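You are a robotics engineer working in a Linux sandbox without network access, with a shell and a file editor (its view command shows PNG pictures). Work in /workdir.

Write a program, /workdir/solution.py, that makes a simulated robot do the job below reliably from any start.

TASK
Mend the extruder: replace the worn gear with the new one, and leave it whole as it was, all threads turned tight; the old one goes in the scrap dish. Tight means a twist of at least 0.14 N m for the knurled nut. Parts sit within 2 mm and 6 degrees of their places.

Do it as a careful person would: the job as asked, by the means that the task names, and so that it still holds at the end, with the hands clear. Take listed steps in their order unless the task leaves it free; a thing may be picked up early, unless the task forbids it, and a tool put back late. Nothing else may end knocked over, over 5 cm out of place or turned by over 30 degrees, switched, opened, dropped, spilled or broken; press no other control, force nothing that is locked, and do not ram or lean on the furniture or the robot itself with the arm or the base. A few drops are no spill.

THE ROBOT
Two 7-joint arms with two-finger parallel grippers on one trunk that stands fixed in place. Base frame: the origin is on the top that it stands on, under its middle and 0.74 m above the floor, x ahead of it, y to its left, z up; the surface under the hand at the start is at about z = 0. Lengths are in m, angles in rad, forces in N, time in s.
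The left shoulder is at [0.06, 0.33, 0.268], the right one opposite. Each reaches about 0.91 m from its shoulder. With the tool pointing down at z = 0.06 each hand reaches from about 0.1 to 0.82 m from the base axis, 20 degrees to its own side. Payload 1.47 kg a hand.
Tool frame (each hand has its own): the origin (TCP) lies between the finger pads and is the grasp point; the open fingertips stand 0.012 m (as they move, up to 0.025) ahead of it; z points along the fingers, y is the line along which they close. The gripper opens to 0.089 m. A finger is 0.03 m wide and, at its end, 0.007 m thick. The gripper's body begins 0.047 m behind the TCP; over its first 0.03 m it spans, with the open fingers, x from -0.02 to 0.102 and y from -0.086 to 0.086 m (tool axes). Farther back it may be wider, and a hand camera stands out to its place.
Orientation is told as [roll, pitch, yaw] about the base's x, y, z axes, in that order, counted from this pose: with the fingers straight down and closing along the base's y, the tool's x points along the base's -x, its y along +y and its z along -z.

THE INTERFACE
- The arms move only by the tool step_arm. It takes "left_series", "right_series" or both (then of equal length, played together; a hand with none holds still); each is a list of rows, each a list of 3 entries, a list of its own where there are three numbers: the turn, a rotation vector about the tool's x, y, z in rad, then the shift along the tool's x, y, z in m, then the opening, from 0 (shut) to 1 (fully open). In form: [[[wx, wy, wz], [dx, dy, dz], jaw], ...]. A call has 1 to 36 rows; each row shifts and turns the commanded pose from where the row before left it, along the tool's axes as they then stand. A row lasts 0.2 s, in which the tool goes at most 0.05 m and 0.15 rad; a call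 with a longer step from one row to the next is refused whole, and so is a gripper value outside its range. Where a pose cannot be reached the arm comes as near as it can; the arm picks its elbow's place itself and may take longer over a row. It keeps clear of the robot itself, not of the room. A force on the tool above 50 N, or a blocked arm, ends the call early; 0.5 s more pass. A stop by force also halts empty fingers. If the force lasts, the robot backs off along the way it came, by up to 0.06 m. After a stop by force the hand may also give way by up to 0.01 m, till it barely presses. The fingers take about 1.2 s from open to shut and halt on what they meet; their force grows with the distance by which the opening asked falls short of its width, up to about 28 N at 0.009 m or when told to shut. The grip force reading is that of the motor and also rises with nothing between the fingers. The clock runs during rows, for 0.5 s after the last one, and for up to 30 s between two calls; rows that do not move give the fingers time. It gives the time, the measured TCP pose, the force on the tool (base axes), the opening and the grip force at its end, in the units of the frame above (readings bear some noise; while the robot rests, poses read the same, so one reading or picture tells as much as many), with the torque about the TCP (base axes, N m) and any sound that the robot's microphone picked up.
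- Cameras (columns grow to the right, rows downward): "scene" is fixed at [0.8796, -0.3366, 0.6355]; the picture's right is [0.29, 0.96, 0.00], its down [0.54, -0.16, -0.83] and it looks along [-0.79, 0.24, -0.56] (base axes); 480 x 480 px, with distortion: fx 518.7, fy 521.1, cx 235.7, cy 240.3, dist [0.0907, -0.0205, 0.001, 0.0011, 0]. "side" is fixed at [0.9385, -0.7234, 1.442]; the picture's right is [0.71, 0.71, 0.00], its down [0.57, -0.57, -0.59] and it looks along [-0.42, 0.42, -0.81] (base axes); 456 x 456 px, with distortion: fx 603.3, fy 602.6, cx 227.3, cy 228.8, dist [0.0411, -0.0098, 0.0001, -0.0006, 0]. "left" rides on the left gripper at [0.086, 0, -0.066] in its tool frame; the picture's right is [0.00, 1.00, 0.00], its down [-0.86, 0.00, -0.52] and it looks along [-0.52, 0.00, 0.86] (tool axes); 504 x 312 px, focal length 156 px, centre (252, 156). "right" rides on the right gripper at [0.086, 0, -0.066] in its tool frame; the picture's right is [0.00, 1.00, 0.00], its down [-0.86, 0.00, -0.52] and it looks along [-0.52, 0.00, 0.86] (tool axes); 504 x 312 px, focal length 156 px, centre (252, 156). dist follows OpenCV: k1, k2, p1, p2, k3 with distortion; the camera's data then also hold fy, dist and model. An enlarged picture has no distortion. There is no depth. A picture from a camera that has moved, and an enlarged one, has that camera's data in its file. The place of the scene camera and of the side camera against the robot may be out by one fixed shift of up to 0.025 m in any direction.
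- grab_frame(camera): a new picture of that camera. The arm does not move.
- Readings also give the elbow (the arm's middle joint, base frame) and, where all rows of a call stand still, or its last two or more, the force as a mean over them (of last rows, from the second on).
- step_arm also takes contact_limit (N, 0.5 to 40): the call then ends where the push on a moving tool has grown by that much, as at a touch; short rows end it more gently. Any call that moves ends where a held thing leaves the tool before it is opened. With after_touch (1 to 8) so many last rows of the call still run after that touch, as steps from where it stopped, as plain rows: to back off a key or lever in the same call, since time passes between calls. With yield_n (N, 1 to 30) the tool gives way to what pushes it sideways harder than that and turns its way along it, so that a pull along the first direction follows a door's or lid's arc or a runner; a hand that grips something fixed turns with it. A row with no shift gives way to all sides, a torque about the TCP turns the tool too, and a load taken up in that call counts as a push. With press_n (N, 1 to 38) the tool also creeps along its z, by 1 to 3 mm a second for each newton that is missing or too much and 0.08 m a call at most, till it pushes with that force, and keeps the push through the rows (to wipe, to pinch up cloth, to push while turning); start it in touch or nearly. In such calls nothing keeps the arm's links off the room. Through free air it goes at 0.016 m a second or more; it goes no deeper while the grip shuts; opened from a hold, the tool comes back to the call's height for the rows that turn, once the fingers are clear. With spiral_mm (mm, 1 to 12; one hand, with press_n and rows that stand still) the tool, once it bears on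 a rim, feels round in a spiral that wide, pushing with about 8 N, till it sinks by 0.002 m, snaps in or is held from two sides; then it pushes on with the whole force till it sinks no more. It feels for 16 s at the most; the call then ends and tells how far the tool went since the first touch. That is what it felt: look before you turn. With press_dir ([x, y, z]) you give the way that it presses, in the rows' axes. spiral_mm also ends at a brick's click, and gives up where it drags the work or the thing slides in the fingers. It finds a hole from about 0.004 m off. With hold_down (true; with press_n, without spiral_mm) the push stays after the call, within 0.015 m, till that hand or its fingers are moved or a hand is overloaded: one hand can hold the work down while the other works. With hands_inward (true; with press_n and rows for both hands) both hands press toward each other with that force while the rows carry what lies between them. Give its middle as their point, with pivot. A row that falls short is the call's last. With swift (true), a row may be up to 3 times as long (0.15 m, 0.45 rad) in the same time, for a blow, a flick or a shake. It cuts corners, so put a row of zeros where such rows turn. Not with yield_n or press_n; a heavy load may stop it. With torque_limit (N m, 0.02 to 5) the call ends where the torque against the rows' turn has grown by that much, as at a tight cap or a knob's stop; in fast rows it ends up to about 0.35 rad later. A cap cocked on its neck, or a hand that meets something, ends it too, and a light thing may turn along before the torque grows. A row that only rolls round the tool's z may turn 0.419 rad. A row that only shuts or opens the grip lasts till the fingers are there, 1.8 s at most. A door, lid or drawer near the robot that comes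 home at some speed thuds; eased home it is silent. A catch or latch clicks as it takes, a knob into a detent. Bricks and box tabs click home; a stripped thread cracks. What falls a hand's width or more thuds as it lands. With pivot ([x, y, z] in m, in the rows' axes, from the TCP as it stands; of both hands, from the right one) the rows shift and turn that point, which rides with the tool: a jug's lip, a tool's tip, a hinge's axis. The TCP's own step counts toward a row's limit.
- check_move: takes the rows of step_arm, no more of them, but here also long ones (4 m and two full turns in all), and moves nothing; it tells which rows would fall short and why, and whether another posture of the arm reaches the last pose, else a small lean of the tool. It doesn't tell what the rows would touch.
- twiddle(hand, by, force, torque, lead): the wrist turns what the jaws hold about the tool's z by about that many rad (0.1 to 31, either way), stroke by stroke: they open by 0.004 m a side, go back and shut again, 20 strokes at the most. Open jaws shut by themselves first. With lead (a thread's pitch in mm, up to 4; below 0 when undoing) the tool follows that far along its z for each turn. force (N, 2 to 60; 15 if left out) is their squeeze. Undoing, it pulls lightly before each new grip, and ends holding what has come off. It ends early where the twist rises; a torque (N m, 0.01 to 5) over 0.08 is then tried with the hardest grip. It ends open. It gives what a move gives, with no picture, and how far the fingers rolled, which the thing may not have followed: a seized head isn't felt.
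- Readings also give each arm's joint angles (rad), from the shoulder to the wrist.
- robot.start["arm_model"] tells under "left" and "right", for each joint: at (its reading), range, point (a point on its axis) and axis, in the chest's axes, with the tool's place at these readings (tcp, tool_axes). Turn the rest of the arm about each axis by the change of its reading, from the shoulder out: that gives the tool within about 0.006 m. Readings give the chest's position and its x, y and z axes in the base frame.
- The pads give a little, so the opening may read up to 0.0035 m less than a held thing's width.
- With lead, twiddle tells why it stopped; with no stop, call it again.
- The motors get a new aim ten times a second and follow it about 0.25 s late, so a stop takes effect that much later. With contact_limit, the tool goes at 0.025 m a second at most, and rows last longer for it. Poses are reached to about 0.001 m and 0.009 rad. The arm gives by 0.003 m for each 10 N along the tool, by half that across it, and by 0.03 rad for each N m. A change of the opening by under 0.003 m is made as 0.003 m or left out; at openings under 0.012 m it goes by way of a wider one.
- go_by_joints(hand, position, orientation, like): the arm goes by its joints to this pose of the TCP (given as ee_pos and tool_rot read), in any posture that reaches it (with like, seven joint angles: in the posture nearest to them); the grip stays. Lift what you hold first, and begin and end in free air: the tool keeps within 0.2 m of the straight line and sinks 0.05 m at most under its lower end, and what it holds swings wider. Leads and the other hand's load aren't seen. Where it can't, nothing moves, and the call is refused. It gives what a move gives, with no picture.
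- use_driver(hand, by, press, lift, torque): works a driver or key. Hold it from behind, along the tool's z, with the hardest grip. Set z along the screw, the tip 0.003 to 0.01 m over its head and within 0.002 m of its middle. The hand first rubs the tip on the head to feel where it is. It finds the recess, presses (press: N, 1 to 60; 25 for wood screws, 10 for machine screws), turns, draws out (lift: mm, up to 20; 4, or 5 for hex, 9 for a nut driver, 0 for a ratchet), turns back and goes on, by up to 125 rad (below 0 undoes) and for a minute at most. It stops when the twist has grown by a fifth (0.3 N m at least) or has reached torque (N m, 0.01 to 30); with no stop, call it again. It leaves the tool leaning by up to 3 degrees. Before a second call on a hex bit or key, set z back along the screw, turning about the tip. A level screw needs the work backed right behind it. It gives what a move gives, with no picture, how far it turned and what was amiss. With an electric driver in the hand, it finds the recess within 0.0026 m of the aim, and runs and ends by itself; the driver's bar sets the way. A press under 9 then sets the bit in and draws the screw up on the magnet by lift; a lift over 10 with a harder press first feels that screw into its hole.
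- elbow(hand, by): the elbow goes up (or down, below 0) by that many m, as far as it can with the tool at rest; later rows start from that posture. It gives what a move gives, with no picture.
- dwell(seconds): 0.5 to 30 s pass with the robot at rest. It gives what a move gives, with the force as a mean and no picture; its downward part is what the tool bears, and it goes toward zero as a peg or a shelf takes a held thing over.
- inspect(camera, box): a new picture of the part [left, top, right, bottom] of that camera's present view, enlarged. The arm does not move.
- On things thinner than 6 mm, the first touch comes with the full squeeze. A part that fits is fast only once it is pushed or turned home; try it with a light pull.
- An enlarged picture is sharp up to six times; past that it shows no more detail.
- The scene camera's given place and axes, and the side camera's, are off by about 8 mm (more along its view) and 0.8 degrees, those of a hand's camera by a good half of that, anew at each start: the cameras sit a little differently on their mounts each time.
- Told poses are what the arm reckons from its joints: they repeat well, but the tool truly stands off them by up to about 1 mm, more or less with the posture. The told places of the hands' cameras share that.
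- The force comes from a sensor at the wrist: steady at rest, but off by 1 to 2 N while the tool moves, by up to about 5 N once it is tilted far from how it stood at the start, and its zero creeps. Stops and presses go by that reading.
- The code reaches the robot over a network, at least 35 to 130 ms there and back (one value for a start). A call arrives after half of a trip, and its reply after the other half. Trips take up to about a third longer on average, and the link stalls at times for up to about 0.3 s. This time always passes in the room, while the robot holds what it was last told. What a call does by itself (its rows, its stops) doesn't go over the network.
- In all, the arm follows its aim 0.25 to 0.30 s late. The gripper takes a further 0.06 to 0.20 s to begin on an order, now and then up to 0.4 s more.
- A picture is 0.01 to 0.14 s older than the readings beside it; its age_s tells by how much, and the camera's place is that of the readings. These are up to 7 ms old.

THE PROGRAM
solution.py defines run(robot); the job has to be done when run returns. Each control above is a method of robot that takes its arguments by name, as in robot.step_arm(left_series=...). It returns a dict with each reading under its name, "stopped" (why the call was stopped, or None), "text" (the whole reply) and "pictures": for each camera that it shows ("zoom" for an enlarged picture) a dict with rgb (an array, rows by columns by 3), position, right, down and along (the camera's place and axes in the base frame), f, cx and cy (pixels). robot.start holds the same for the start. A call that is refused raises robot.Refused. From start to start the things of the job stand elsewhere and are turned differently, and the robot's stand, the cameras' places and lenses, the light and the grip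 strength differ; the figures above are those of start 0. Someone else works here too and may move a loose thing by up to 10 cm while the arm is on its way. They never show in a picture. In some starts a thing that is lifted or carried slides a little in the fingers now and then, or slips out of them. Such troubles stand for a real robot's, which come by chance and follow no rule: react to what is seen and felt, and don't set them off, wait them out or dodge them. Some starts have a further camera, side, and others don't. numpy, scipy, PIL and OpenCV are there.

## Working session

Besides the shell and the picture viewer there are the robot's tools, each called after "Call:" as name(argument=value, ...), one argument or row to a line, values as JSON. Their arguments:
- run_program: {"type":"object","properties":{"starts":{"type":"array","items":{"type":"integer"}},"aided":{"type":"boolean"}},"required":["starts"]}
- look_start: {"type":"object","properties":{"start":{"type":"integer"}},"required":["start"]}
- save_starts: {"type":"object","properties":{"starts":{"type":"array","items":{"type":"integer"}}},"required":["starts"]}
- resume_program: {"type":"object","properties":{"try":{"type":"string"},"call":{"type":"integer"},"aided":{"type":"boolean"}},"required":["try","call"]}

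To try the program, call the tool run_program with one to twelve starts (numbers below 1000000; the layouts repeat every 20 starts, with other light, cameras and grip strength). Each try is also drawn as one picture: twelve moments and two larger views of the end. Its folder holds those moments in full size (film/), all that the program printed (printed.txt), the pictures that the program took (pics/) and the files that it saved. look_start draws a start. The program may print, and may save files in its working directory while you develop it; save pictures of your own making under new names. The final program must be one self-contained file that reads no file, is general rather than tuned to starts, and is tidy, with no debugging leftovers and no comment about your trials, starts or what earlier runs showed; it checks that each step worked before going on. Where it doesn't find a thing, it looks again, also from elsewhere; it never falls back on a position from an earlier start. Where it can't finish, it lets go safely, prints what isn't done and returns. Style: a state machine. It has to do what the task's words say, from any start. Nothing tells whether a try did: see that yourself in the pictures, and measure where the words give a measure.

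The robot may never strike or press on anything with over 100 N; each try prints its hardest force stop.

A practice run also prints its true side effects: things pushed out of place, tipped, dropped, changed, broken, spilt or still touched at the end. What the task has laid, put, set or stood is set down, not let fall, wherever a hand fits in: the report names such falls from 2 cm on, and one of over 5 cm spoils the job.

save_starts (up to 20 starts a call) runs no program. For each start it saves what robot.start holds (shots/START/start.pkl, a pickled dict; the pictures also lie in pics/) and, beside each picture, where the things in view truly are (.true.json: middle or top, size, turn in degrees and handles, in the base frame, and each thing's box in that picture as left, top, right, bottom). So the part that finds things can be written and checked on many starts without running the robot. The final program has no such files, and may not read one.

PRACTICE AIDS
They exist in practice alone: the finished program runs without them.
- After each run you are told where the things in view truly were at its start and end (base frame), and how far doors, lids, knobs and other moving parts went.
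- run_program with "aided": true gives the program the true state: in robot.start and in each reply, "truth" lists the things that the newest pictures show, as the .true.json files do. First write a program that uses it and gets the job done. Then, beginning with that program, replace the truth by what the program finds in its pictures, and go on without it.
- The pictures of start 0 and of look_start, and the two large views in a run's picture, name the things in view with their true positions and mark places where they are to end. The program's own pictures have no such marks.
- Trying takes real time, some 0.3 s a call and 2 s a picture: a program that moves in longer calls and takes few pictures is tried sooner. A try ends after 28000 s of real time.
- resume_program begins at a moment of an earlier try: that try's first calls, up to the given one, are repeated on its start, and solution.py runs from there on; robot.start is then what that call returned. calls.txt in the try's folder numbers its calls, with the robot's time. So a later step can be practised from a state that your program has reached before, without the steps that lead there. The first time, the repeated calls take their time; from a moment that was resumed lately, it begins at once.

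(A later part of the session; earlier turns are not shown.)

```bash
cd /workdir && cat src/a_head.py src/f_cell.py
```

```text
"""Mend the extruder: nuts and cover off, worn gear to the scrap dish, new gear in, cover on, nuts tight.

One hand does the work. Its camera is first calibrated on the cover. Parts are found by fitting
models of their edges to enlarged pictures, on the table as well as between the fingers.
Lengths are in metres; a pose is a 4 x 4 matrix; a part's origin is the middle of its top face.
"""
from collections import Counter, namedtuple
from contextlib import suppress
from enum import Enum
from itertools import product

import cv2
import numpy as np
from scipy import ndimage
from scipy.spatial import KDTree
from scipy.spatial.transform import Rotation

MM = 0.001
TURN = 2 * np.pi
X, Y, UP = np.eye(3)
ZERO = np.zeros(3)


# ---------------------------------------------------------------- poses

def rotvec(v):
    return cv2.Rodrigues(np.asarray(v, float))[0]


def turn_of(R):
    return Rotation.from_matrix(R[:3, :3]).as_rotvec()


def pose(at=(0, 0, 0), yaw=0.0, R=None):
    T = np.eye(4)
    T[:3, :3] = rotvec(UP * yaw) if R is None else R
    T[:3, 3] = at
    return T


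def apply(T, points):
    return np.asarray(points) @ T[:3, :3].T + T[:3, 3]


def place(T):
    return T[:3, 3].copy()


def heading(T):
    return np.arctan2(-T[0, 1], T[1, 1])


def tilt(T):
    return np.arccos(np.clip(T[2, 2], -1, 1))


def righted(T, by):
    """The pose turned by that angle toward the upright."""
    return pose(place(T), R=rotvec(unit(np.cross(T[:3, 2], UP)) * by) @ T[:3, :3])


def length(v):
    return np.linalg.norm(v, axis=-1)


def unit(v):
    return v / (length(v)[..., None] + 1e-12)


def flat(v):
    return np.asarray(v) * (1, 1, 0)


def radial(angle):
    return np.stack([np.cos(angle), np.sin(angle), np.zeros_like(angle)], -1)


def wrap(angle, period=TURN):
    return (angle + period / 2) % period - period / 2


def outside(value, least, most=np.inf):
    """How far the value lies outside that range."""
    return abs(value - np.clip(value, least, most))


inverse = np.linalg.inv


# ---------------------------------------------------------------- looking for, taking and placing things

CLEAR = 0.145
NEAREST, FARTHEST = 0.36, 0.67
CELL = 5 * MM
SEATED = 1.5 * MM
LEANED_IN, LAID_BACK = -0.2, 1.2
AIMS = [ZERO, ZERO, *ring(0, 0.8 * MM, 6)[0], *ring(0, 1.7 * MM, 10)[0]]


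class Thing:
    def __init__(self, name, kind, warm=None, seen=SEEN):
        self.name, self.kind, self.warm, self.seen = name, kind, warm, seen
        self.pose = None
        self.yaw = None
        self.bad_yaws = []
        self.strayed = self.raked = False


class Bench:
    """The working hand with what it knows about the things on the table."""

    def __init__(self, hand, extruder, board, dish):
        self.hand, self.board, self.dish = hand, board, dish
        self.frame = Thing('extruder', FRAME, seen=0.45)
        self.cover = Thing('cover', COVER, warm=True)
        self.nuts = [Thing('nut', NUT), Thing('nut', NUT)]
        self.old_gear, self.new_gear = Thing('worn gear', GEAR, warm=True), Thing('new gear', GEAR, warm=False)
        self.frame.pose = extruder
        self.table = 0.0
        self.room = self.inland = None
        self.bad_spots = []
        self.held = self.grip = None

    # ---- moving

    def go(self, goal):
        """Up, across and, feeling for obstacles, down."""
        hand = self.hand
        if hand.tool[2, 3] < CLEAR - 5 * MM:
            hand.rise(CLEAR - hand.tool[2, 3])
        over = raised(goal, max(0, CLEAR - goal[2, 3]))
        hand.travel(over)
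        if hand.unwind():
            hand.travel(over)
        if not hand.is_at(over):
            hand.move(pose(place(over), R=hand.tool[:3, :3]))
            hand.travel(pose(place(hand.tool), R=over[:3, :3]))
            hand.travel(over)
        if goal[2, 3] < CLEAR - MM:
            if not hand.is_at(over):
                raise Trouble('the hand cannot reach the place')
            if not hand.move(goal, 0.01, contact_limit=6):
                raise Trouble('the hand met something on its way down')

    def within_reach(self, at):
        """The nearest place that suits the arm; close in and high up, its elbow would stand out behind."""
        out, nearest = flat(at - self.hand.shoulder), NEAREST + 0.4 * np.clip(at[2] - CLEAR, 0, 0.08)
        at = at + unit(out) * (np.clip(length(out), nearest, FARTHEST) - length(out))
        for post, distance in ((self.hand.other_shoulder, 0.26), (ZERO, 0.2)):
            at = at + unit(flat(at - post)) * max(0, distance - length(flat(at - post)))
        return at

    def beyond_reach(self, at):
        return length(self.within_reach(at) - at)

    def hover(self, at, height, wrist=0.0):
        at = self.within_reach(flat(at) + UP * height)
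        self.go(pointing_down(at, self.hand.yaw_for(at, wrist)))

    def obstacles(self, but):
        """Points on top of all that the hand must keep off."""
        frame = [box(np.array([x, y]) * MM, z * MM, 6 * MM)[0]
                 for x, y, z in ((53, 23, -21), (43, 27, -62), (60, 43, -75))]
        frame += [ring(np.array([-16.4, 0, -9.5]) * MM, 6 * MM, 6)[0], np.outer((-1, 1), X * STUD_X) + UP * STUD_TOP]
        robot = [ring(UP * 0.03, 0.075, 24)[0], ring(UP, 0.05, 24)[0], ring(self.hand.other_shoulder, 0.12, 48)[0]]
        points = [apply(self.frame.pose, np.concatenate(frame)), *robot]
        if self.dish is not None:
            points.append(apply(self.dish, box((DISH_SIZE / 2,) * 2, 5 * MM, 4 * MM)[0]))
        for thing in self.things(but):
            points.append(apply(thing.pose, box(thing.kind.half, 0, 5 * MM)[0]))
        return np.concatenate(points)

    def things(self, but):
        return [thing for thing in (self.cover, self.old_gear, self.new_gear, *self.nuts)
                if thing is not but and thing.pose is not None]

    def leeway(self, tool, opening, points):
        """How far the hand keeps off the points, and its wrist inside the arm's reach."""
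        wrist = apply(tool, -UP * HAND_LENGTH)
        return min(clearance(tool, opening, points), FARTHEST + 0.03 - length(flat(wrist - self.hand.shoulder)),
                   length(flat(wrist - self.hand.other_shoulder)) - 0.24)

    def easiest(self, thing, tools, opening=None, axis=UP):
        """Of these tool poses, the one with most room and least strain whose fingers close across the axis."""
        points = self.obstacles(thing)

        def merit(tool):
            yaw = heading(tool)
            wrist = abs(self.hand.wrist_for(place(tool), yaw))
            return (min(self.leeway(tool, opening or thing.kind.opening, points), 0.012) / MM
                    - 0.5 * wrist - 100 * (wrist > WRIST_LIMIT) - 100 * abs(tool[:3, 1] @ axis)
                    + 30 * min(tool[2, 0], 0) - (0 if thing.yaw is None else abs(wrap(yaw - thing.yaw)))
                    - 8 * sum(abs(wrap(yaw - bad, np.pi)) < 0.7 for bad in thing.bad_yaws))
        return max(tools, key=merit)

    def grasp_for(self, thing):
        """The hand leans with a leaning thing, but only so far."""
        turns, lean = (0, np.pi) if thing.kind is COVER else np.arange(36) * TURN / 36, tilt(thing.pose)
        T = righted(thing.pose, lean if lean < 0.04 else max(0, lean - 0.25))
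        grasps = [T @ pose(UP * thing.kind.above, turn) @ FLIP for turn in turns]
        return self.easiest(thing, grasps, axis=thing.pose[:3, 2] if lean > 0.25 else UP)

    # ---- looking

    def look_at(self, kind, T, margin):
        return self.hand.look(around(T, kind.half + margin, min(kind.height, 0.03), 5 * MM))

    def accept(self, thing, view, fit):
        """Takes the fit for the thing's pose if it is good and is not another thing's."""
        on_side = abs(fit.pose[2, 2]) < 0.5
        if fit.quality < thing.seen - 0.13 * on_side or thing.warm not in (None, is_warm(view, thing.kind, fit.pose)):
            return False
        if thing.kind is NUT and any(other.kind is NUT and length(place(other.pose) - place(fit.pose)) < 0.015
                                     for other in self.things(thing)):
            return False
        turned = thing.kind is COVER and fit.pose[:3, 0] @ thing.pose[:3, 0] < 0
        thing.pose = fit.pose @ pose(yaw=np.pi * turned)
        return True

    def see(self, thing, span=0.012):
        """Looks from where the hand is whether the thing lies about where it was."""
        kind, view = thing.kind, self.look_at(thing.kind, thing.pose, span)
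        if kind is FRAME:
            return self.accept(thing, view, pin_down(view, FRAME, thing.pose, span, play=STANDING))
        fit = pin_down(view, kind, thing.pose, 3 * MM)
        if fit.quality < CLEARLY_SEEN:
            level = pose(place(thing.pose), heading(thing.pose))
            fit = best([fit, detect(view, kind, [level, thing.pose][:1 + (tilt(thing.pose) > 0.1)], span)])
        return self.accept(thing, view, either_way_up(view, kind, fit) if thing.strayed else fit)

    def study(self, thing, near):
        """Looks from three sides for a nut or gear that may lie any way up with its foot at about that place."""
        kind, at, views = thing.kind, flat(near) + UP * max(self.table, near[2] - 0.012), []
        for wrist in np.array([2, 0, -2]) * np.copysign(1, self.hand.wrist):
            self.hover(at, CLEAR, wrist)
            views.append(self.hand.look(around(pose(at), kind.half + 0.02, 0, kind.width)))
        return self.accept(thing, views[1], triangulate(views, kind, at))

    def search_round(self, thing, station):
        """Takes an enlarged look at whatever resembles the thing round that point of the table."""
        kind, step = thing.kind, 2 * MM
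        view = self.hand.look(around(pose(station), (0.09, 0.09)))
        heights = [0.0] if kind is FRAME else [3 * MM]
        if kind is not FRAME and length(flat(station - place(self.frame.pose))) < 0.12:
            heights += [0.06, 0.08]
        likely = TILTS[:2 if kind is GEAR else 1]
        guesses = [T for z in heights for T in rests(kind, view.onto(view.project(station), self.table + z), likely)]
        tried, doubtful = [], []
        for guess in search([view], kind.rough, guesses, grid((X, 0.08, step), (Y, 0.08, step)), step, keep=20):
            at = foot(kind, guess.pose)
            if guess.quality > 0.3 and len(tried) < 5 and all(length(at - other) > 0.015 for other in tried):
                tried.append(at)
                close = self.look_at(kind, guess.pose, 0.012)
                fit = either_way_up(close, kind, detect(close, kind, rests(kind, at), 9 * MM, 0.012))
                if not has_fallen(fit.pose) and self.accept(thing, close, fit):
                    return True
                if fit.quality > 0.38:
                    doubtful.append(foot(kind, fit.pose))
        if not kind.wheel:
            return False
        doubtful += [at - UP * kind.half[0] for at in lumps(view, station + UP * kind.half[0], kind.half[0])]
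        strange = [at for at in doubtful if all(length(at - place(other.pose)) > 0.03 for other in self.things(thing))]
        return any(self.study(thing, at) for at in strange[:3])

    def hunt(self, thing, near):
        """Searches the table outward from a point, from one side and then from two others."""
        stations = grid((X, 0.4, 0.12), (Y, 0.6, 0.12)) + flat(near) + UP * self.table
        stations = [at for at in stations[np.argsort(length(stations - near), kind='stable')]
                    if 0.03 < at[0] < 0.58 and self.beyond_reach(at) < 0.16]
        for wrist, count in ((0, 9), (2, 9), (-2, None), (0, None)):
            for station in stations[:count]:
                self.hover(station, 0.2, wrist)
                if self.search_round(thing, station):
                    return
        raise Lost(f'the {thing.name} is nowhere to be seen')

    def see_from_above(self, thing):
        if has_fallen(thing.pose):
            return self.study(thing, foot(thing.kind, thing.pose))
        self.go(pointing_down(flat(place(thing.pose)) + UP * CLEAR, heading(self.grasp_for(thing))))
        return self.see(thing)

    def find(self, thing):
        """Ends with the thing the right way up and its pose freshly seen."""
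        if thing.pose is None:
            self.hunt(thing, place(self.board))
        for _ in range(6):
            before = middle(thing.kind, thing.pose)
            if not self.see_from_above(thing):
                self.hunt(thing, before)
                if length(middle(thing.kind, thing.pose) - before) > 6 * MM:
                    thing.strayed, thing.bad_yaws = True, []
                    if not has_fallen(thing.pose):
                        continue
            if not has_fallen(thing.pose):
                return
            self.tip(thing)
        raise Trouble(f'the {thing.name} is not clearly seen standing')

    def find_frame(self):
        """Measures the opened extruder, with the camera well ahead of whatever the hand holds."""
        for turn in (0, np.pi / 2, -np.pi / 2):
            yaw = self.along_frame() + turn
            self.go(pointing_down(flat(place(self.frame.pose)) + UP * CLEAR, yaw) @ pose(-0.06 * X))
            if self.see(self.frame, 6 * MM):
                return
        self.hunt(self.frame, place(self.frame.pose))
        raise Trouble('the extruder has been moved')

    def along_frame(self):
        yaws = heading(self.frame.pose) + np.array([0, np.pi])
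        return yaws[abs(self.hand.wrist_for(place(self.frame.pose), yaws)).argmin()]

    def find_colour(self, colour, z, size, near):
        """Brings the camera straight over a coloured thing and measures it from there."""
        def over(height, wrist):
            return apply(pointing_down(flat(near) + UP * height, self.hand.yaw_for(near, wrist)), -0.06 * X)
        wrists = sorted((0, 1.5, 2.3, -1.5), key=lambda wrist: self.beyond_reach(over(0.16, wrist)))
        for height, wrist in product((0.16, 0.28), wrists):
            for _ in range(3):
                self.hover(over(height, wrist), height, wrist)
                fit = patch(self.hand.look(), colour, z, size)
                if fit.quality < 0.3:
                    break
                moved, near = length(flat(place(fit.pose) - near)), place(fit.pose)
                if moved < 0.035:
                    fit = patch(self.hand.look(around(fit.pose, (0.07, 0.07))), colour, z, size)
                    if fit.quality > 0.75:
                        return fit.pose
                    break
        raise Trouble(f'no {colour} thing of the right size is to be seen')

    def map_table(self):
        """Notes for each cell of the table how far it is from anything else, and how far from the table's edge."""
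        cells = (grid((X, 0.3, CELL), (Y, 0.5, CELL)) + (0.3, 0, self.table)).reshape(121, 201, 3)
        bare = np.zeros(cells.shape[:2], bool)
        for wrist in (-1.6, 0, 1.6):
            self.hover(place(self.frame.pose), 0.24, wrist)
            view = self.hand.look()
            tone = np.log(sample(cv2.GaussianBlur(view.rgb, (0, 0), 1), view.project(cells)) + 8)
            grey = (np.ptp(tone, axis=2) < 0.35) & (tone.min(2) > np.log(50))
            tone -= np.median(tone[grey], axis=0)
            smooth = length(np.dstack(np.gradient(tone.mean(2)))) < 0.06
            bare |= smooth & (np.ptp(tone, axis=2) < 0.1) & (abs(tone.mean(2)) < 0.6)
        room = ndimage.distance_transform_edt(np.pad(bare, 1))[1:-1, 1:-1] * CELL
        areas = ndimage.label(room > 0.02)[0]
        beside = areas[(length(flat(cells - place(self.frame.pose))) < 0.11) & (cells[..., 0] < self.frame.pose[0, 3])]
        self.room = cells, room * np.isin(areas, beside[beside > 0])
        beyond = ndimage.distance_transform_edt(np.pad(self.room[1] == 0, ((0, 30), (0, 0)), constant_values=True))
        self.inland = ndimage.distance_transform_edt(beyond * CELL < 0.14)[:-30] * CELL - 0.12

    def room_for(self, thing):
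        """The table's cells, and how far each is from anything but that thing."""
        if self.room is None:
            self.map_table()
        cells, room = self.room
        for other in self.things(thing):
            room = np.minimum(room, length(flat(cells - place(other.pose))) - length(other.kind.half))
        for spot in self.bad_spots:
            room = np.minimum(room, length(flat(cells - spot)))
        return cells, room

    def room_at(self, thing, points):
        cells, room = self.room_for(thing)
        return ndimage.map_coordinates(room, np.moveaxis(points - cells[0, 0], -1, 0)[:2] / CELL, order=0)

    def free_spot(self, thing):
        """A bare place near the extruder, well in from the edge, with room for the thing and the fingers."""
        cells, room = self.room_for(thing)
        away, reach, beside = (length(flat(cells - point))
                               for point in (place(self.frame.pose), self.hand.shoulder, self.hand.other_shoulder))
        need = length(thing.kind.half) + 0.02
        cost = (abs(away - 0.115 - need) + 2 * outside(self.inland, 0.08) + 2 * outside(room, need + 0.025)
                + 4 * (outside(away, 0.125, 0.27) + outside(reach, 0.37, 0.59) + outside(cells[..., 0], 0.26))
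                + 20 * (outside(room, need) + outside(reach, 0.3, FARTHEST) + outside(beside, 0.23)))
        return cells.reshape(-1, 3)[cost.argmin()]

    def free_lanes(self, thing):
        """Bare spots, the best first, each with a yaw at which the hand has room to lie back across the arm."""
        cells, room = self.room_for(thing)
        suits = (room > 0.035) & (length(flat(cells - self.hand.other_shoulder)) > 0.33)
        spots = cells[::3, ::3][suits[::3, ::3]]
        wrists = np.tile((-2.2, -1.9, -1.6, -1.3, 1.3, 1.6, 1.9, 2.2), len(spots))
        spots = spots.repeat(8, axis=0)
        yaws, out = self.hand.yaw_for(spots, wrists), flat(spots - self.hand.shoulder)
        lanes = spots + np.array([0, 0.05, 0.1, 0.15])[:, None, None] * radial(yaws)
        clear = KDTree(flat(self.obstacles(thing))).query(flat(spots + 0.24 * radial(yaws) - 0.04 * unit(out)))[0]
        spare = np.minimum(self.room_at(thing, lanes).min(0) - 0.05, clear - 0.11)
        cost = (-np.minimum(spare, 0.015) + 0.01 * abs(abs(wrists) - 1.5)
                + 0.02 * abs(length(out) - 0.45) + outside(length(out), 0.37, 0.59))
        return [(spots[i], yaws[i]) for i in np.argsort(cost)[:60:6] if spare[i] > -0.02]

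    def way_out(self, thing):
        """The shift that brings the thing farthest into the open; a long one has to end on the bare table."""
        at, points = foot(thing.kind, thing.pose), self.obstacles(thing)
        ways = np.concatenate([ring(0, far, 24)[0] for far in (0.015, 0.04, 0.065)])
        walls = KDTree(flat(points[points[:, 2] > at[2] + 3 * MM]))
        gaps = walls.query(flat(at) + np.linspace(0, 1, 9)[:, None, None] * ways)[0]
        room, beyond = self.room_at(thing, at + ways), [self.beyond_reach(end) for end in at + ways]
        barred = (gaps.min(0) < np.minimum(gaps[0] - 3 * MM, 0.05)) | ((length(ways) > 0.02) & (room < 0.02))
        return ways[(np.minimum(gaps[-1], 0.07) + 2 * np.minimum(room, 0.04) - 3 * np.array(beyond) - barred).argmax()]

    # ---- handling

    def close_on(self, thing):
        self.hand.grip(0)
        if abs(self.hand.width - thing.kind.width) > 2.5 * MM:
            raise Trouble(f'the fingers closed to {self.hand.width / MM:.0f} mm, not on the {thing.name}')

    def approach(self, thing, grasp):
        hand = self.hand
        hand.grip(thing.kind.opening)
        self.go(grasp @ pose(-0.025 * UP))
        if not hand.move(grasp, 5 * MM, contact_limit=4) and length(place(hand.tool) - place(grasp)) > 1.5 * MM:
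            raise Trouble(f'a finger met something beside the {thing.name}')

    def surround(self, thing, grasp):
        """Brings the open fingers round the thing and centres them on it."""
        hand, before = self.hand, place(thing.pose)
        self.approach(thing, grasp)
        if not self.see(thing, 6 * MM) or has_fallen(thing.pose):
            raise Trouble(f'the {thing.name} does not stand between the fingers')
        grasp = pose(place(thing.pose) - before) @ grasp
        if length(place(grasp) - place(hand.tool)) > 0.7 * MM:
            hand.move(grasp, 2 * MM, contact_limit=4)

    def lift(self, thing):
        """Draws the gripped thing gently off whatever it sits on."""
        grip = inverse(self.hand.tool) @ thing.pose
        free = raised(self.hand.tool, 0.02)
        if not any(self.hand.move(free, 3 * MM, contact_limit=5) for _ in range(2)):
            raise Trouble(f'the {thing.name} does not come free')
        self.held, self.grip = thing, grip
        self.measure_grip()

    def rake_out(self, thing):
        """Drags the thing into the open under the shut fingertips."""
        hand, way, at = self.hand, self.way_out(thing), crown(thing.kind, thing.pose)
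        touch = self.easiest(thing, [pointing_down(at, yaw, pitch) @ pose((x, 0, -FINGER_CORNER[2]))
                                     for yaw in np.arange(24) * TURN / 24 for pitch in (0, 0.3, -0.3, 0.6)
                                     for x in (0, 0.01, -0.01)], opening=MM)
        hand.grip(0)
        self.go(raised(touch, 0.02))
        if not hand.move(raised(touch, -0.01), 2 * MM, contact_limit=2):
            down = (hand.tool[:3, :3].T @ -UP).tolist()
            hand.move(pose(way) @ hand.tool, 3 * MM, press_n=3, press_dir=down)
            thing.pose = pose(way) @ thing.pose
        hand.rise(0.03, 5 * MM)

    def take(self, thing, grasp, reach):
        """Grips and lifts the thing; a yaw of the hand that fails is shunned the next time."""
        awkward = bool(thing.bad_yaws) or self.leeway(grasp, thing.kind.opening, self.obstacles(thing)) < -2 * MM
        low = foot(thing.kind, thing.pose)[2] < self.table + 0.025
        thing.raked = thing.strayed and awkward and low and not thing.raked
        if thing.raked:
            self.rake_out(thing)
            raise Trouble(f'the {thing.name} lay hemmed in')
        thing.bad_yaws.append(heading(grasp))
        reach(thing, grasp)
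        self.close_on(thing)
        thing.bad_yaws.clear()
        self.lift(thing)

    def pick(self, thing):
        if self.held is not thing:
            self.find(thing)
            self.take(thing, self.grasp_for(thing), self.surround)

    def measure_grip(self):
        """Checks that the thing is still held, and sees how it lies between the fingers."""
        hand, thing = self.hand, self.held
        if hand.width < thing.kind.width - 4 * MM:
            raise Trouble(f'the {thing.name} has slipped out')
        view = self.look_at(thing.kind, hand.tool @ self.grip, 6 * MM)
        guess = hand.tool @ self.grip
        fit = pin_down(view, thing.kind, guess)
        if fit.quality < CLEARLY_SEEN - 0.1:
            leans = np.outer(np.arange(-5, 6) * 0.1, hand.tool[:3, 1])
            fit = best([fit, pin_down(view, thing.kind, guess, 7 * MM, 8 * MM, leans)])
        if fit.quality > SEEN:
            self.grip = inverse(hand.tool) @ fit.pose
        return fit.quality > SEEN

    def release(self, spare=None):
        thing, self.held = self.held, None
        thing.pose, thing.yaw = self.hand.tool @ self.grip, heading(self.hand.tool)
        self.hand.grip(thing.kind.opening if spare is None else thing.kind.width + spare)

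    def tool_for(self, at, yaw):
        """The tool's pose, with that yaw, that holds the thing level with the middle of its top at that place."""
        T = pointing_down(ZERO, yaw) @ self.grip
        return pose(at, R=righted(T, min(tilt(T), 0.45))[:3, :3]) @ inverse(self.grip)

    def set_down(self, spot, yaws, spare=None):
        """Lowers the held thing till it touches, and lets go."""
        hand, thing = self.hand, self.held
        at = spot + UP * thing.kind.height
        yaw = heading(self.easiest(thing, [self.tool_for(at, yaw) for yaw in yaws]))
        self.go(raised(self.tool_for(at, yaw), 0.035))
        self.measure_grip()
        goal = self.tool_for(at, yaw)
        for limit in (3, 6):
            if hand.move(raised(goal, -10 * MM), 3 * MM, contact_limit=limit):
                self.measure_grip()
                raise Trouble(f'nothing bears the {thing.name} there')
            if hand.tool[2, 3] < goal[2, 3] + 8 * MM:
                break
        else:
            self.room = None
            raise Trouble(f'the {thing.name} met something before it was down')
        self.release(spare)
        hand.rise(0.04, 0.01)

    def park(self, thing):
        """Stands the thing on a bare spot of the table."""
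        self.pick(thing)
        self.bad_spots.append(self.free_spot(thing))
        self.set_down(self.bad_spots[-1], heading(self.hand.tool) + np.arange(24) * TURN / 24)
        self.bad_spots.pop()
        if not self.see(thing) or tilt(thing.pose) > 0.15:
            raise Trouble(f'the {thing.name} does not stand where it was put')

    def tip(self, thing):
        """Gives a fallen nut or gear a quarter turn: takes it from above and sets it down with the hand laid back.

        One that can only be taken from the wrong side is set down as it is, where there is more room.
        """
        hand, kind, T = self.hand, thing.kind, thing.pose
        lanes, on_side = self.free_lanes(thing), T[2, 2] > -0.7
        if not lanes:
            raise Trouble(f'there is no room to turn the {thing.name} over')
        thing.yaw = np.arctan2(-T[1, 2], -T[0, 2])
        in_fingers = np.array([-7 if on_side else -5, 0, 18]) * MM
        grasp = self.easiest(thing, [pointing_down(middle(kind, T), yaw, LEANED_IN) @ pose(-in_fingers)
                                     for yaw in thing.yaw + np.arange(24) * TURN / 24], axis=T[:3, 2])
        grasp = raised(grasp, max(0, foot(kind, T)[2] + MM - apply(grasp, FINGER_CORNER)[2]))
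        self.take(thing, grasp, self.approach)
        plans = [] if on_side and grasp[:3, 0] @ T[:3, 2] < 0 else [(*lane, LAID_BACK) for lane in lanes]
        for spot, yaw, pitch in plans + [(*lanes[0], LEANED_IN)]:
            down = standing(kind, pointing_down(ZERO, yaw, pitch) @ self.grip, spot) @ inverse(self.grip)
            upright, laid = (pointing_down(flat(place(down)) + UP * CLEAR, yaw, angle) for angle in (0, pitch))
            self.go(upright)
            if hand.could_play(steps_through([hand.tool, laid, down])):
                break
        hand.move(laid)
        hand.move(raised(down, 0.012), 0.01, contact_limit=6)
        hand.move(raised(down, -2 * MM), 2 * MM, contact_limit=3)
        self.release(6 * MM)
        hand.rise(0.03, 5 * MM)
        hand.move(laid)
        hand.move(upright)
        thing.pose = standing(kind, thing.pose if abs(thing.pose[2, 2]) < 0.7 else pose(), spot)

    def aim(self, at, yaw):
        """Brings the middle of the held thing's top to that place, as the camera sees it."""
        for _ in range(3):
            self.hand.ease_to(self.tool_for(at, yaw))
            self.measure_grip()
            if length(flat(at - place(self.hand.tool @ self.grip))) < 0.45 * MM:
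                return

    def height_over(self, at):
        return (self.hand.tool @ self.grip)[2, 3] - at[2]

    def thread_on(self, seat, yaw, rim, holds=None):
        """Feels for the pin or stud. The thing rides at height rim over its seat till it drops on, or holds."""
        hand, thing = self.hand, self.held
        self.go(self.tool_for(seat + UP * (rim + 4 * MM), yaw))
        for offset in AIMS:
            self.aim(seat + offset + UP * (rim + 1.5 * MM), yaw)
            hand.rise(rim - 4 * MM - self.height_over(seat), MM, contact_limit=3)
            if holds() if holds else self.height_over(seat) < rim - 2 * MM:
                return
            hand.rise(rim + 3 * MM - self.height_over(seat), 2 * MM)
        raise Trouble(f'the {thing.name} does not find its way on')

    def push_home(self, seat, wiggle=0.0):
        """Slides the threaded thing down on to its seat, giving way to what pushes it aside."""
        hand = self.hand
        for attempt, limit in enumerate((4, 5, 6, 8, 8, 10)):
            hand.rise(-2 * MM - self.height_over(seat), 2 * MM, contact_limit=limit)
            if self.height_over(seat) < SEATED:
                return
            hand.move(pose(flat(hand.force) * 0.2 * MM) @ hand.tool @ pose(yaw=wiggle * (-1) ** (attempt // 2)))
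        raise Trouble(f'the {self.held.name} sticks {self.height_over(seat) / MM:.0f} mm over its seat')

    def recover(self):
        """Gets the hand out of trouble and up into free air, with what it still holds."""
        hand = self.hand
        if self.held is not None and hand.width < self.held.kind.width - 4 * MM:
            self.held.strayed = True
            self.release()
        if self.held is None:
            hand.grip(min(max(hand.opening, hand.width + 8 * MM), FULL_OPENING))
        if hand.tool[2, 3] < CLEAR and not hand.rise(CLEAR - hand.tool[2, 3], 5 * MM, contact_limit=8):
            if self.held is not None and hand.tool[2, 3] < CLEAR - 0.02:
                self.release()
            hand.rise(CLEAR - hand.tool[2, 3], 5 * MM, contact_limit=15)
```

```bash
cd /workdir && cat src/g_job.py
```

```text
# ---------------------------------------------------------------- the job

PITCH = 0.8 * MM
THREAD_HELD = 4.1 * MM
TWIST = 0.21
TRIES = 14


class State(Enum):
    """Each state is run by the Job method of its name, which gives the next state or raises Trouble."""
    SURVEY = 'finding the extruder'
    CALIBRATE = 'measuring the extruder'
    UNDO_NUT = 'undoing the nuts'
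    PARK_NUT = 'laying the nuts aside'
    PARK_COVER = 'taking the cover off'
    SCRAP_GEAR = 'putting the worn gear in the scrap dish'
    FIT_GEAR = 'fitting the new gear'
    FIT_COVER = 'putting the cover back'
    START_NUT = 'putting the nuts back'
    TIGHTEN_NUT = 'tightening the nuts'
    INSPECT = 'the last check'
    DONE = 'nothing'


def sits(thing, seat, within):
    off = place(thing.pose) - seat
    return length(flat(off)) < within and abs(off[2]) < 4.5 * MM and tilt(thing.pose) < 0.06


class Job:
    def __init__(self, robot):
        self.robot = robot
        self.hands = [Hand(robot, side) for side in ('left', 'right')]
        self.bench = self.hand = None
        self.stud = 0
        self.gauged = self.mended = False
        self.cover_turn = 0.0

    @property
    def nut(self):
        return self.bench.nuts[self.stud]

    def seat(self, point):
        return apply(self.bench.frame.pose, point)

    def nut_seat(self, stud):
        return self.seat(X * STUD_X * (2 * stud - 1) + UP * NUT_HEIGHT)

    # ---- getting ready

    def survey(self):
        """Finds the things roughly, picks the hand that reaches them best and clears the other away."""
        views = [View(self.robot.grab_frame(camera=name)['pictures'][name]) for name in self.robot.start['pictures']]
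        for hand, yaw in ((None, 0), (self.hands[0], 1.5), (self.hands[1], -1.5)):
            if hand is not None:
                hand.travel(pointing_down((0.38, 0.22 * hand.sign, 0.3), yaw + np.pi))
                views.append(hand.look())
            cover = sight(views, 'red', FRAME.height, 2 * COVER_HALF)
            dish = sight(views, 'green', DISH_RIM, (DISH_SIZE, DISH_SIZE))
            board = sight(views, 'blue', 6 * MM, (0.19, 0.11))
            if cover is not None and dish is not None:
                break
        else:
            raise Trouble('the cover or the scrap dish is not to be seen')
        board = dish if board is None else board

        def margin(hand):
            distances = [length(flat(place(T) - hand.shoulder)) for T in (cover, dish, board)]
            return min(min(distances) - 0.22, 0.72 - max(distances))
        idle, self.hand = sorted(self.hands, key=margin)
        aside = np.array([0.38, 0.55 * idle.sign, 0.3])
        idle.travel(pointing_down(aside, idle.yaw_for(aside, idle.wrist)))
        self.bench = Bench(self.hand, cover, board, dish)
        return State.CALIBRATE

    def calibrate(self):
        """Looks at the cover from all round; that fixes both its pose and the camera's."""
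        bench, hand = self.bench, self.hand
        guess = bench.frame.pose = bench.find_colour('red', FRAME.height, 2 * COVER_HALF, place(bench.frame.pose))
        at = flat(place(guess)) + UP * (CLEAR + 5 * MM)
        views, fits = [], []
        for wrist, pitch, higher in ((-2.3, 0, 0), (-1.5, 0.35, 0), (-1.1, 0, 0.04), (0, 0, 0), (0, -0.35, 0),
                                     (1.1, 0, 0), (1.5, 0.35, 0), (1.6, -0.3, 0), (2.3, 0, 0)):
            bench.go(pointing_down(at + UP * higher, hand.yaw_for(at, wrist), pitch))
            view = bench.look_at(COVER, guess, 0.012)
            fit = detect(view, COVER, [guess], 0.02, 0.012)
            if fit.quality > SEEN:
                views.append(view)
                fits.append(fit)
        if len(views) < 7:
            raise Trouble('the cover is not where it was first seen')
        mount, cover, misfit = calibrate(views, fits)
        if misfit > 2.5:
            raise Trouble('the pictures of the cover do not agree')
        hand.mount, bench.table = mount, cover[2, 3] - FRAME.height
        bench.frame.pose = bench.cover.pose = pose(place(cover), heading(cover))
        for stud, nut in enumerate(bench.nuts):
            nut.pose = pose(self.nut_seat(stud))
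        bench.map_table()
        return State.UNDO_NUT

    def take_cover_pose(self, T):
        """The cover on its posts tells where the extruder is; the nuts on it go along."""
        bench, before = self.bench, self.bench.frame.pose
        bench.cover.pose = pose(flat(place(T)) + UP * before[2, 3], heading(T))
        bench.frame.pose = bench.cover.pose @ pose(yaw=-self.cover_turn)
        for nut in bench.nuts:
            if nut is not bench.held and length(place(nut.pose) - place(before)) < 0.045:
                nut.pose = bench.frame.pose @ inverse(before) @ nut.pose

    def find_closed(self):
        """Measures the extruder by its cover."""
        bench, before = self.bench, self.bench.cover.pose
        bench.hover(place(before), CLEAR)
        if not bench.see(bench.cover):
            found = bench.find_colour('red', before[2, 3], 2 * COVER_HALF, place(before))
            self.take_cover_pose(pose(place(found), heading(before) + wrap(heading(found) - heading(before), np.pi)))
            bench.hover(place(found), CLEAR)
            if not bench.see(bench.cover):
                raise Trouble('the cover cannot be seen clearly')
        self.take_cover_pose(bench.cover.pose)

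    # ---- turning a nut

    def nut_height(self):
        """How far the nut stands over its seat, or None if it is not upright on its stud."""
        off = place(self.nut.pose) - self.nut_seat(self.stud)
        return off[2] if length(flat(off)) < 3 * MM and tilt(self.nut.pose) < 0.1 else None

    def sight_nut(self):
        """Looks from above whether the nut is on its stud."""
        self.find_closed()
        self.bench.hover(self.nut_seat(self.stud), CLEAR)
        return self.bench.see(self.nut) and self.nut_height() is not None

    def surround_nut(self):
        self.bench.surround(self.nut, pointing_down(place(self.nut.pose) + UP * NUT.above, heading(self.hand.tool)))

    def regrip(self, wrist, steer=0.0):
        """Lets go of the nut, swings the wrist and takes the nut again; gives its height over its seat.

        Strokes can walk the extruder along; a grip up to steer off the middle leads it back.
        """
        bench, hand, nut = self.bench, self.hand, self.nut
        hand.grip(NUT.width + 9 * MM)
        hand.spin(hand.free_turn(wrist))
        if not bench.see(nut, 6 * MM) or tilt(nut.pose) > 0.1:
            raise Trouble('the nut is not to be seen upright on its stud')
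        off = place(nut.pose) - self.nut_seat(self.stud)
        back = -unit(flat(off)) * np.clip(length(flat(off)) - 2 * MM, 0, steer)
        hand.move(pointing_down(place(nut.pose) + back + UP * NUT.above, heading(hand.tool)))
        bench.close_on(nut)
        return off[2]

    def undo_nut(self):
        bench, hand, nut = self.bench, self.hand, self.nut
        if not self.sight_nut():
            bench.find(nut)
            if self.nut_height() is None:
                return State.START_NUT if self.mended else State.PARK_NUT
        self.surround_nut()
        if not self.gauged:
            bench.frame.pose = bench.cover.pose = raised(bench.frame.pose, nut.pose[2, 3] - self.nut_seat(0)[2])
            self.gauged = True
        for _ in range(20):
            height = self.regrip(-WRIST_LIMIT, steer=2.5 * MM)
            stroke, left = hand.free_turn(WRIST_LIMIT), (THREAD_HELD - height) / PITCH * TURN
            if left > 0:
                hand.spin(min(stroke, left), PITCH, 0.14 if height < 0.4 * MM else 0.41)
            if left < stroke + 1.5:
                break
        else:
            raise Trouble('the nut does not rise on its stud')
        self.regrip(-1.2)
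        if 'come off' not in hand.twiddle(by=-14, lead=-PITCH / MM):
            raise Trouble('the nut has not come off yet')
        bench.close_on(nut)
        nut.pose = pose(place(hand.tool) - UP * NUT.above)
        bench.lift(nut)
        return State.START_NUT if self.mended else State.PARK_NUT

    def park_nut(self):
        self.bench.park(self.nut)
        self.stud = 1 - self.stud
        return State.UNDO_NUT if self.stud else State.PARK_COVER

    def find_stud(self):
        """Measures the stud that is due from two sides, past the nut in the hand; gives the nut's seat."""
        bench, hand = self.bench, self.hand
        views, over = [], flat(self.nut_seat(self.stud)) + UP * CLEAR
        for first in (True, False):
            yaw = hand.yaw_for(over, 0.4) if first else heading(hand.tool) + hand.free_turn(WRIST_LIMIT - 0.2)
            bench.go(pointing_down(over, yaw) @ pose(-0.015 * X))
            views.append(hand.look(around(bench.frame.pose, COVER_HALF + 5 * MM, 0, NUT_HEIGHT)))
        cover = best(pin_down(view, COVER, bench.cover.pose, 6 * MM, play=STANDING) for view in views)
        if cover.quality < SEEN - 0.1:
            self.find_closed()
            raise Trouble('the extruder has been moved')
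        self.take_cover_pose(cover.pose)
        guess = pose(self.nut_seat(self.stud) - UP * NUT_HEIGHT)
        fit = best(refine(views, stud_edges, pose(shift) @ guess, STANDING * (1, 1, 0, 0, 0, 0))
                   for shift in grid((X, 0.6 * MM, 0.6 * MM), (Y, 0.6 * MM, 0.6 * MM)))
        agrees = fit.quality > 0.4 and length(place(fit.pose) - place(guess)) < 1.5 * MM
        return place(fit.pose if agrees else guess) + UP * NUT_HEIGHT

    def takes_thread(self):
        """Turns the nut with a light push, and tries it with a light pull."""
        bench, hand = self.bench, self.hand
        bench.measure_grip()
        axis, start = pose(place(hand.tool @ bench.grip)), raised(hand.tool, -MM)
        turns = np.linspace(0, hand.free_turn(-WRIST_LIMIT), 36)
        hand.follow([hand.tool] + [axis @ pose(UP * PITCH * a / TURN, a) @ inverse(axis) @ start for a in turns])
        if not hand.rise(4 * MM, 0.5 * MM, contact_limit=3):
            return True
        hand.rise(6 * MM, 2 * MM)
        hand.spin(-turns[-1])
        return False

    def start_nut(self):
        bench, hand, nut = self.bench, self.hand, self.nut
        if bench.held is not nut:
            bench.find(nut)
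            if self.nut_height() is not None:
                return State.TIGHTEN_NUT
        bench.pick(nut)
        seat = self.find_stud()
        self.check_grip(0.1, 3 * MM)
        bench.thread_on(seat, heading(hand.tool), 5.4 * MM, self.takes_thread)
        bench.release(9 * MM)
        return State.TIGHTEN_NUT

    def tighten_nut(self):
        bench, hand, nut = self.bench, self.hand, self.nut
        if length(place(hand.tool) - place(nut.pose)) > 0.025:
            if not self.sight_nut():
                return State.START_NUT
            self.surround_nut()
        for _ in range(20):
            height = self.regrip(WRIST_LIMIT, steer=2.5 * MM)
            if not hand.spin(hand.free_turn(-WRIST_LIMIT), PITCH, 0.41 if height > MM else 0.14, torque_limit=0.1):
                break
        if self.regrip(1.2) > SEATED:
            bench.recover()
            return State.UNDO_NUT
        for _ in range(4):
            if 'torque asked for' in hand.twiddle(by=0.5, lead=PITCH / MM, force=30, torque=TWIST):
                break
            self.regrip(1.2)
        else:
            raise Trouble('the nut is down, but the twist has not risen enough')
        hand.grip(NUT.opening)
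        hand.rise(0.03, 0.01)
        self.stud = 1 - self.stud
        return State.START_NUT if self.stud else State.INSPECT

    # ---- the cover and the gears

    def check_grip(self, lean, offset):
        """Sets the held thing down, to take it anew, if it has slid too far in the fingers."""
        bench, thing = self.bench, self.bench.held
        seen = bench.measure_grip()
        slid = length(place(bench.grip) - UP * thing.kind.above)
        if not seen or tilt(FLIP @ bench.grip) > lean or slid > offset:
            bench.park(thing)
            raise Trouble(f'the {thing.name} did not lie well in the fingers')

    def park_cover(self):
        bench = self.bench
        bench.park(bench.cover)
        return State.SCRAP_GEAR

    def open_up(self):
        """Finds which way round the opened extruder stands, and the worn gear in it."""
        bench = self.bench
        bench.go(pointing_down(flat(place(bench.frame.pose)) + UP * CLEAR, bench.along_frame()) @ pose(-0.06 * X))
        view = bench.look_at(FRAME, bench.frame.pose, 0.01)
        fit = best(pin_down(view, FRAME, bench.frame.pose @ pose(yaw=turn), 6 * MM, play=STANDING)
                   for turn in (0, np.pi))
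        before = bench.frame.pose
        if fit.quality > bench.frame.seen:
            bench.frame.pose = fit.pose
        else:
            bench.hunt(bench.frame, place(before))
        if abs(wrap(heading(before) - heading(bench.frame.pose))) > np.pi / 2:
            self.cover_turn = np.pi
            bench.nuts.reverse()
        bench.old_gear.pose = pose(self.seat(GEAR_SEAT))

    def find_dish(self):
        bench = self.bench
        bench.dish = bench.find_colour('green', bench.table + DISH_RIM, (DISH_SIZE, DISH_SIZE), place(bench.dish))

    def is_scrapped(self):
        """Whether the worn gear's tan covers enough of the inside of the dish."""
        self.find_dish()
        inside = apply(self.bench.dish, grid((X, 0.03, 2 * MM), (Y, 0.03, 2 * MM)))
        view = self.hand.look(inside)
        r, g, b = sample(view.rgb, view.project(inside)[None])[0].T
        return np.mean((r > g) & (r > 1.4 * b)) > 0.15

    def scrap_gear(self):
        """Sets the gear down with the fingers across the dish's corners, where they have room to open."""
        bench, gear = self.bench, self.bench.old_gear
        if gear.pose is None:
            self.open_up()
        elif bench.held is None and self.is_scrapped():
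            return State.INSPECT if self.mended else State.FIT_GEAR
        bench.pick(gear)
        self.find_dish()
        self.check_grip(0.2, 6 * MM)
        floor = flat(place(bench.dish)) + UP * (bench.table + 7 * MM)
        bench.set_down(floor, heading(bench.dish) + (np.arange(4) + 0.5) * TURN / 4, spare=5 * MM)
        return State.SCRAP_GEAR

    def fit_gear(self):
        bench, hand, gear = self.bench, self.hand, self.bench.new_gear
        bench.pick(gear)
        bench.find_frame()
        self.check_grip(0.2, 4 * MM)
        seat = self.seat(GEAR_SEAT)
        bench.thread_on(seat, bench.along_frame(), 14.5 * MM)
        bench.push_home(seat, wiggle=0.05)
        bench.release()
        hand.rise(0.04, 0.01)
        bench.find_frame()
        if not bench.see(gear) or not sits(gear, self.seat(GEAR_SEAT), 3 * MM):
            raise Trouble('the new gear does not sit on its pin')
        return State.FIT_COVER

    def fit_cover(self):
        bench, hand, cover = self.bench, self.hand, self.bench.cover
        bench.pick(cover)
        bench.find_frame()
        self.check_grip(0.2, 5 * MM)
        seat = place(bench.frame.pose)
        yaw = heading(bench.frame.pose) + self.cover_turn + heading(hand.tool) - heading(hand.tool @ bench.grip)
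        if abs(hand.wrist_for(seat, yaw)) > WRIST_LIMIT:
            yaw, self.cover_turn = yaw + np.pi, np.pi - self.cover_turn
        bench.thread_on(seat, yaw, 13.3 * MM)
        bench.push_home(seat)
        bench.release()
        hand.rise(0.04, 0.01)
        if not bench.see(cover) or not sits(cover, seat, 4 * MM):
            raise Trouble('the cover does not sit on its posts')
        self.take_cover_pose(cover.pose)
        self.mended = True
        return State.START_NUT

    def inspect(self):
        """Sees that both nuts are down and that the worn gear is still in the dish."""
        for self.stud in (0, 1):
            if not self.sight_nut() or self.nut_height() > 2 * MM:
                return State.TIGHTEN_NUT
        return State.DONE if self.is_scrapped() else State.SCRAP_GEAR

    # ---- the state machine

    def attempt(self, action):
        """Runs an action; gives what it gives, or None after trouble."""
        try:
            return action()
        except (Trouble, self.robot.Refused) as trouble:
            print(f'{action.__name__}: {trouble}')
        except (ArithmeticError, ValueError, cv2.error) as error:
            print(f'{action.__name__}: the pictures could not be evaluated ({error})')

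    def let_go(self):
        if self.bench.held is not None:
            self.bench.park(self.bench.held)

    def withdraw(self):
        self.bench.hover(place(self.hand.tool), 0.25, self.hand.wrist)

    def run(self):
        state, tries = State.SURVEY, Counter()
        try:
            while state is not State.DONE and tries[state, self.stud] < TRIES:
                tries[state, self.stud] += 1
                following = self.attempt(getattr(self, state.name.lower()))
                if following is None and self.bench is not None:
                    self.attempt(self.bench.recover)
                state = following or state
        except Lost as lost:
            print(lost)
        if self.bench is not None:
            self.attempt(self.let_go)
            self.attempt(self.withdraw)
        if state is State.DONE:
            print('The extruder is mended.')
        else:
            print('Not done:', ', '.join(step.value for step in list(State)[list(State).index(state):-1]))


def run(robot):
    Job(robot).run()
```

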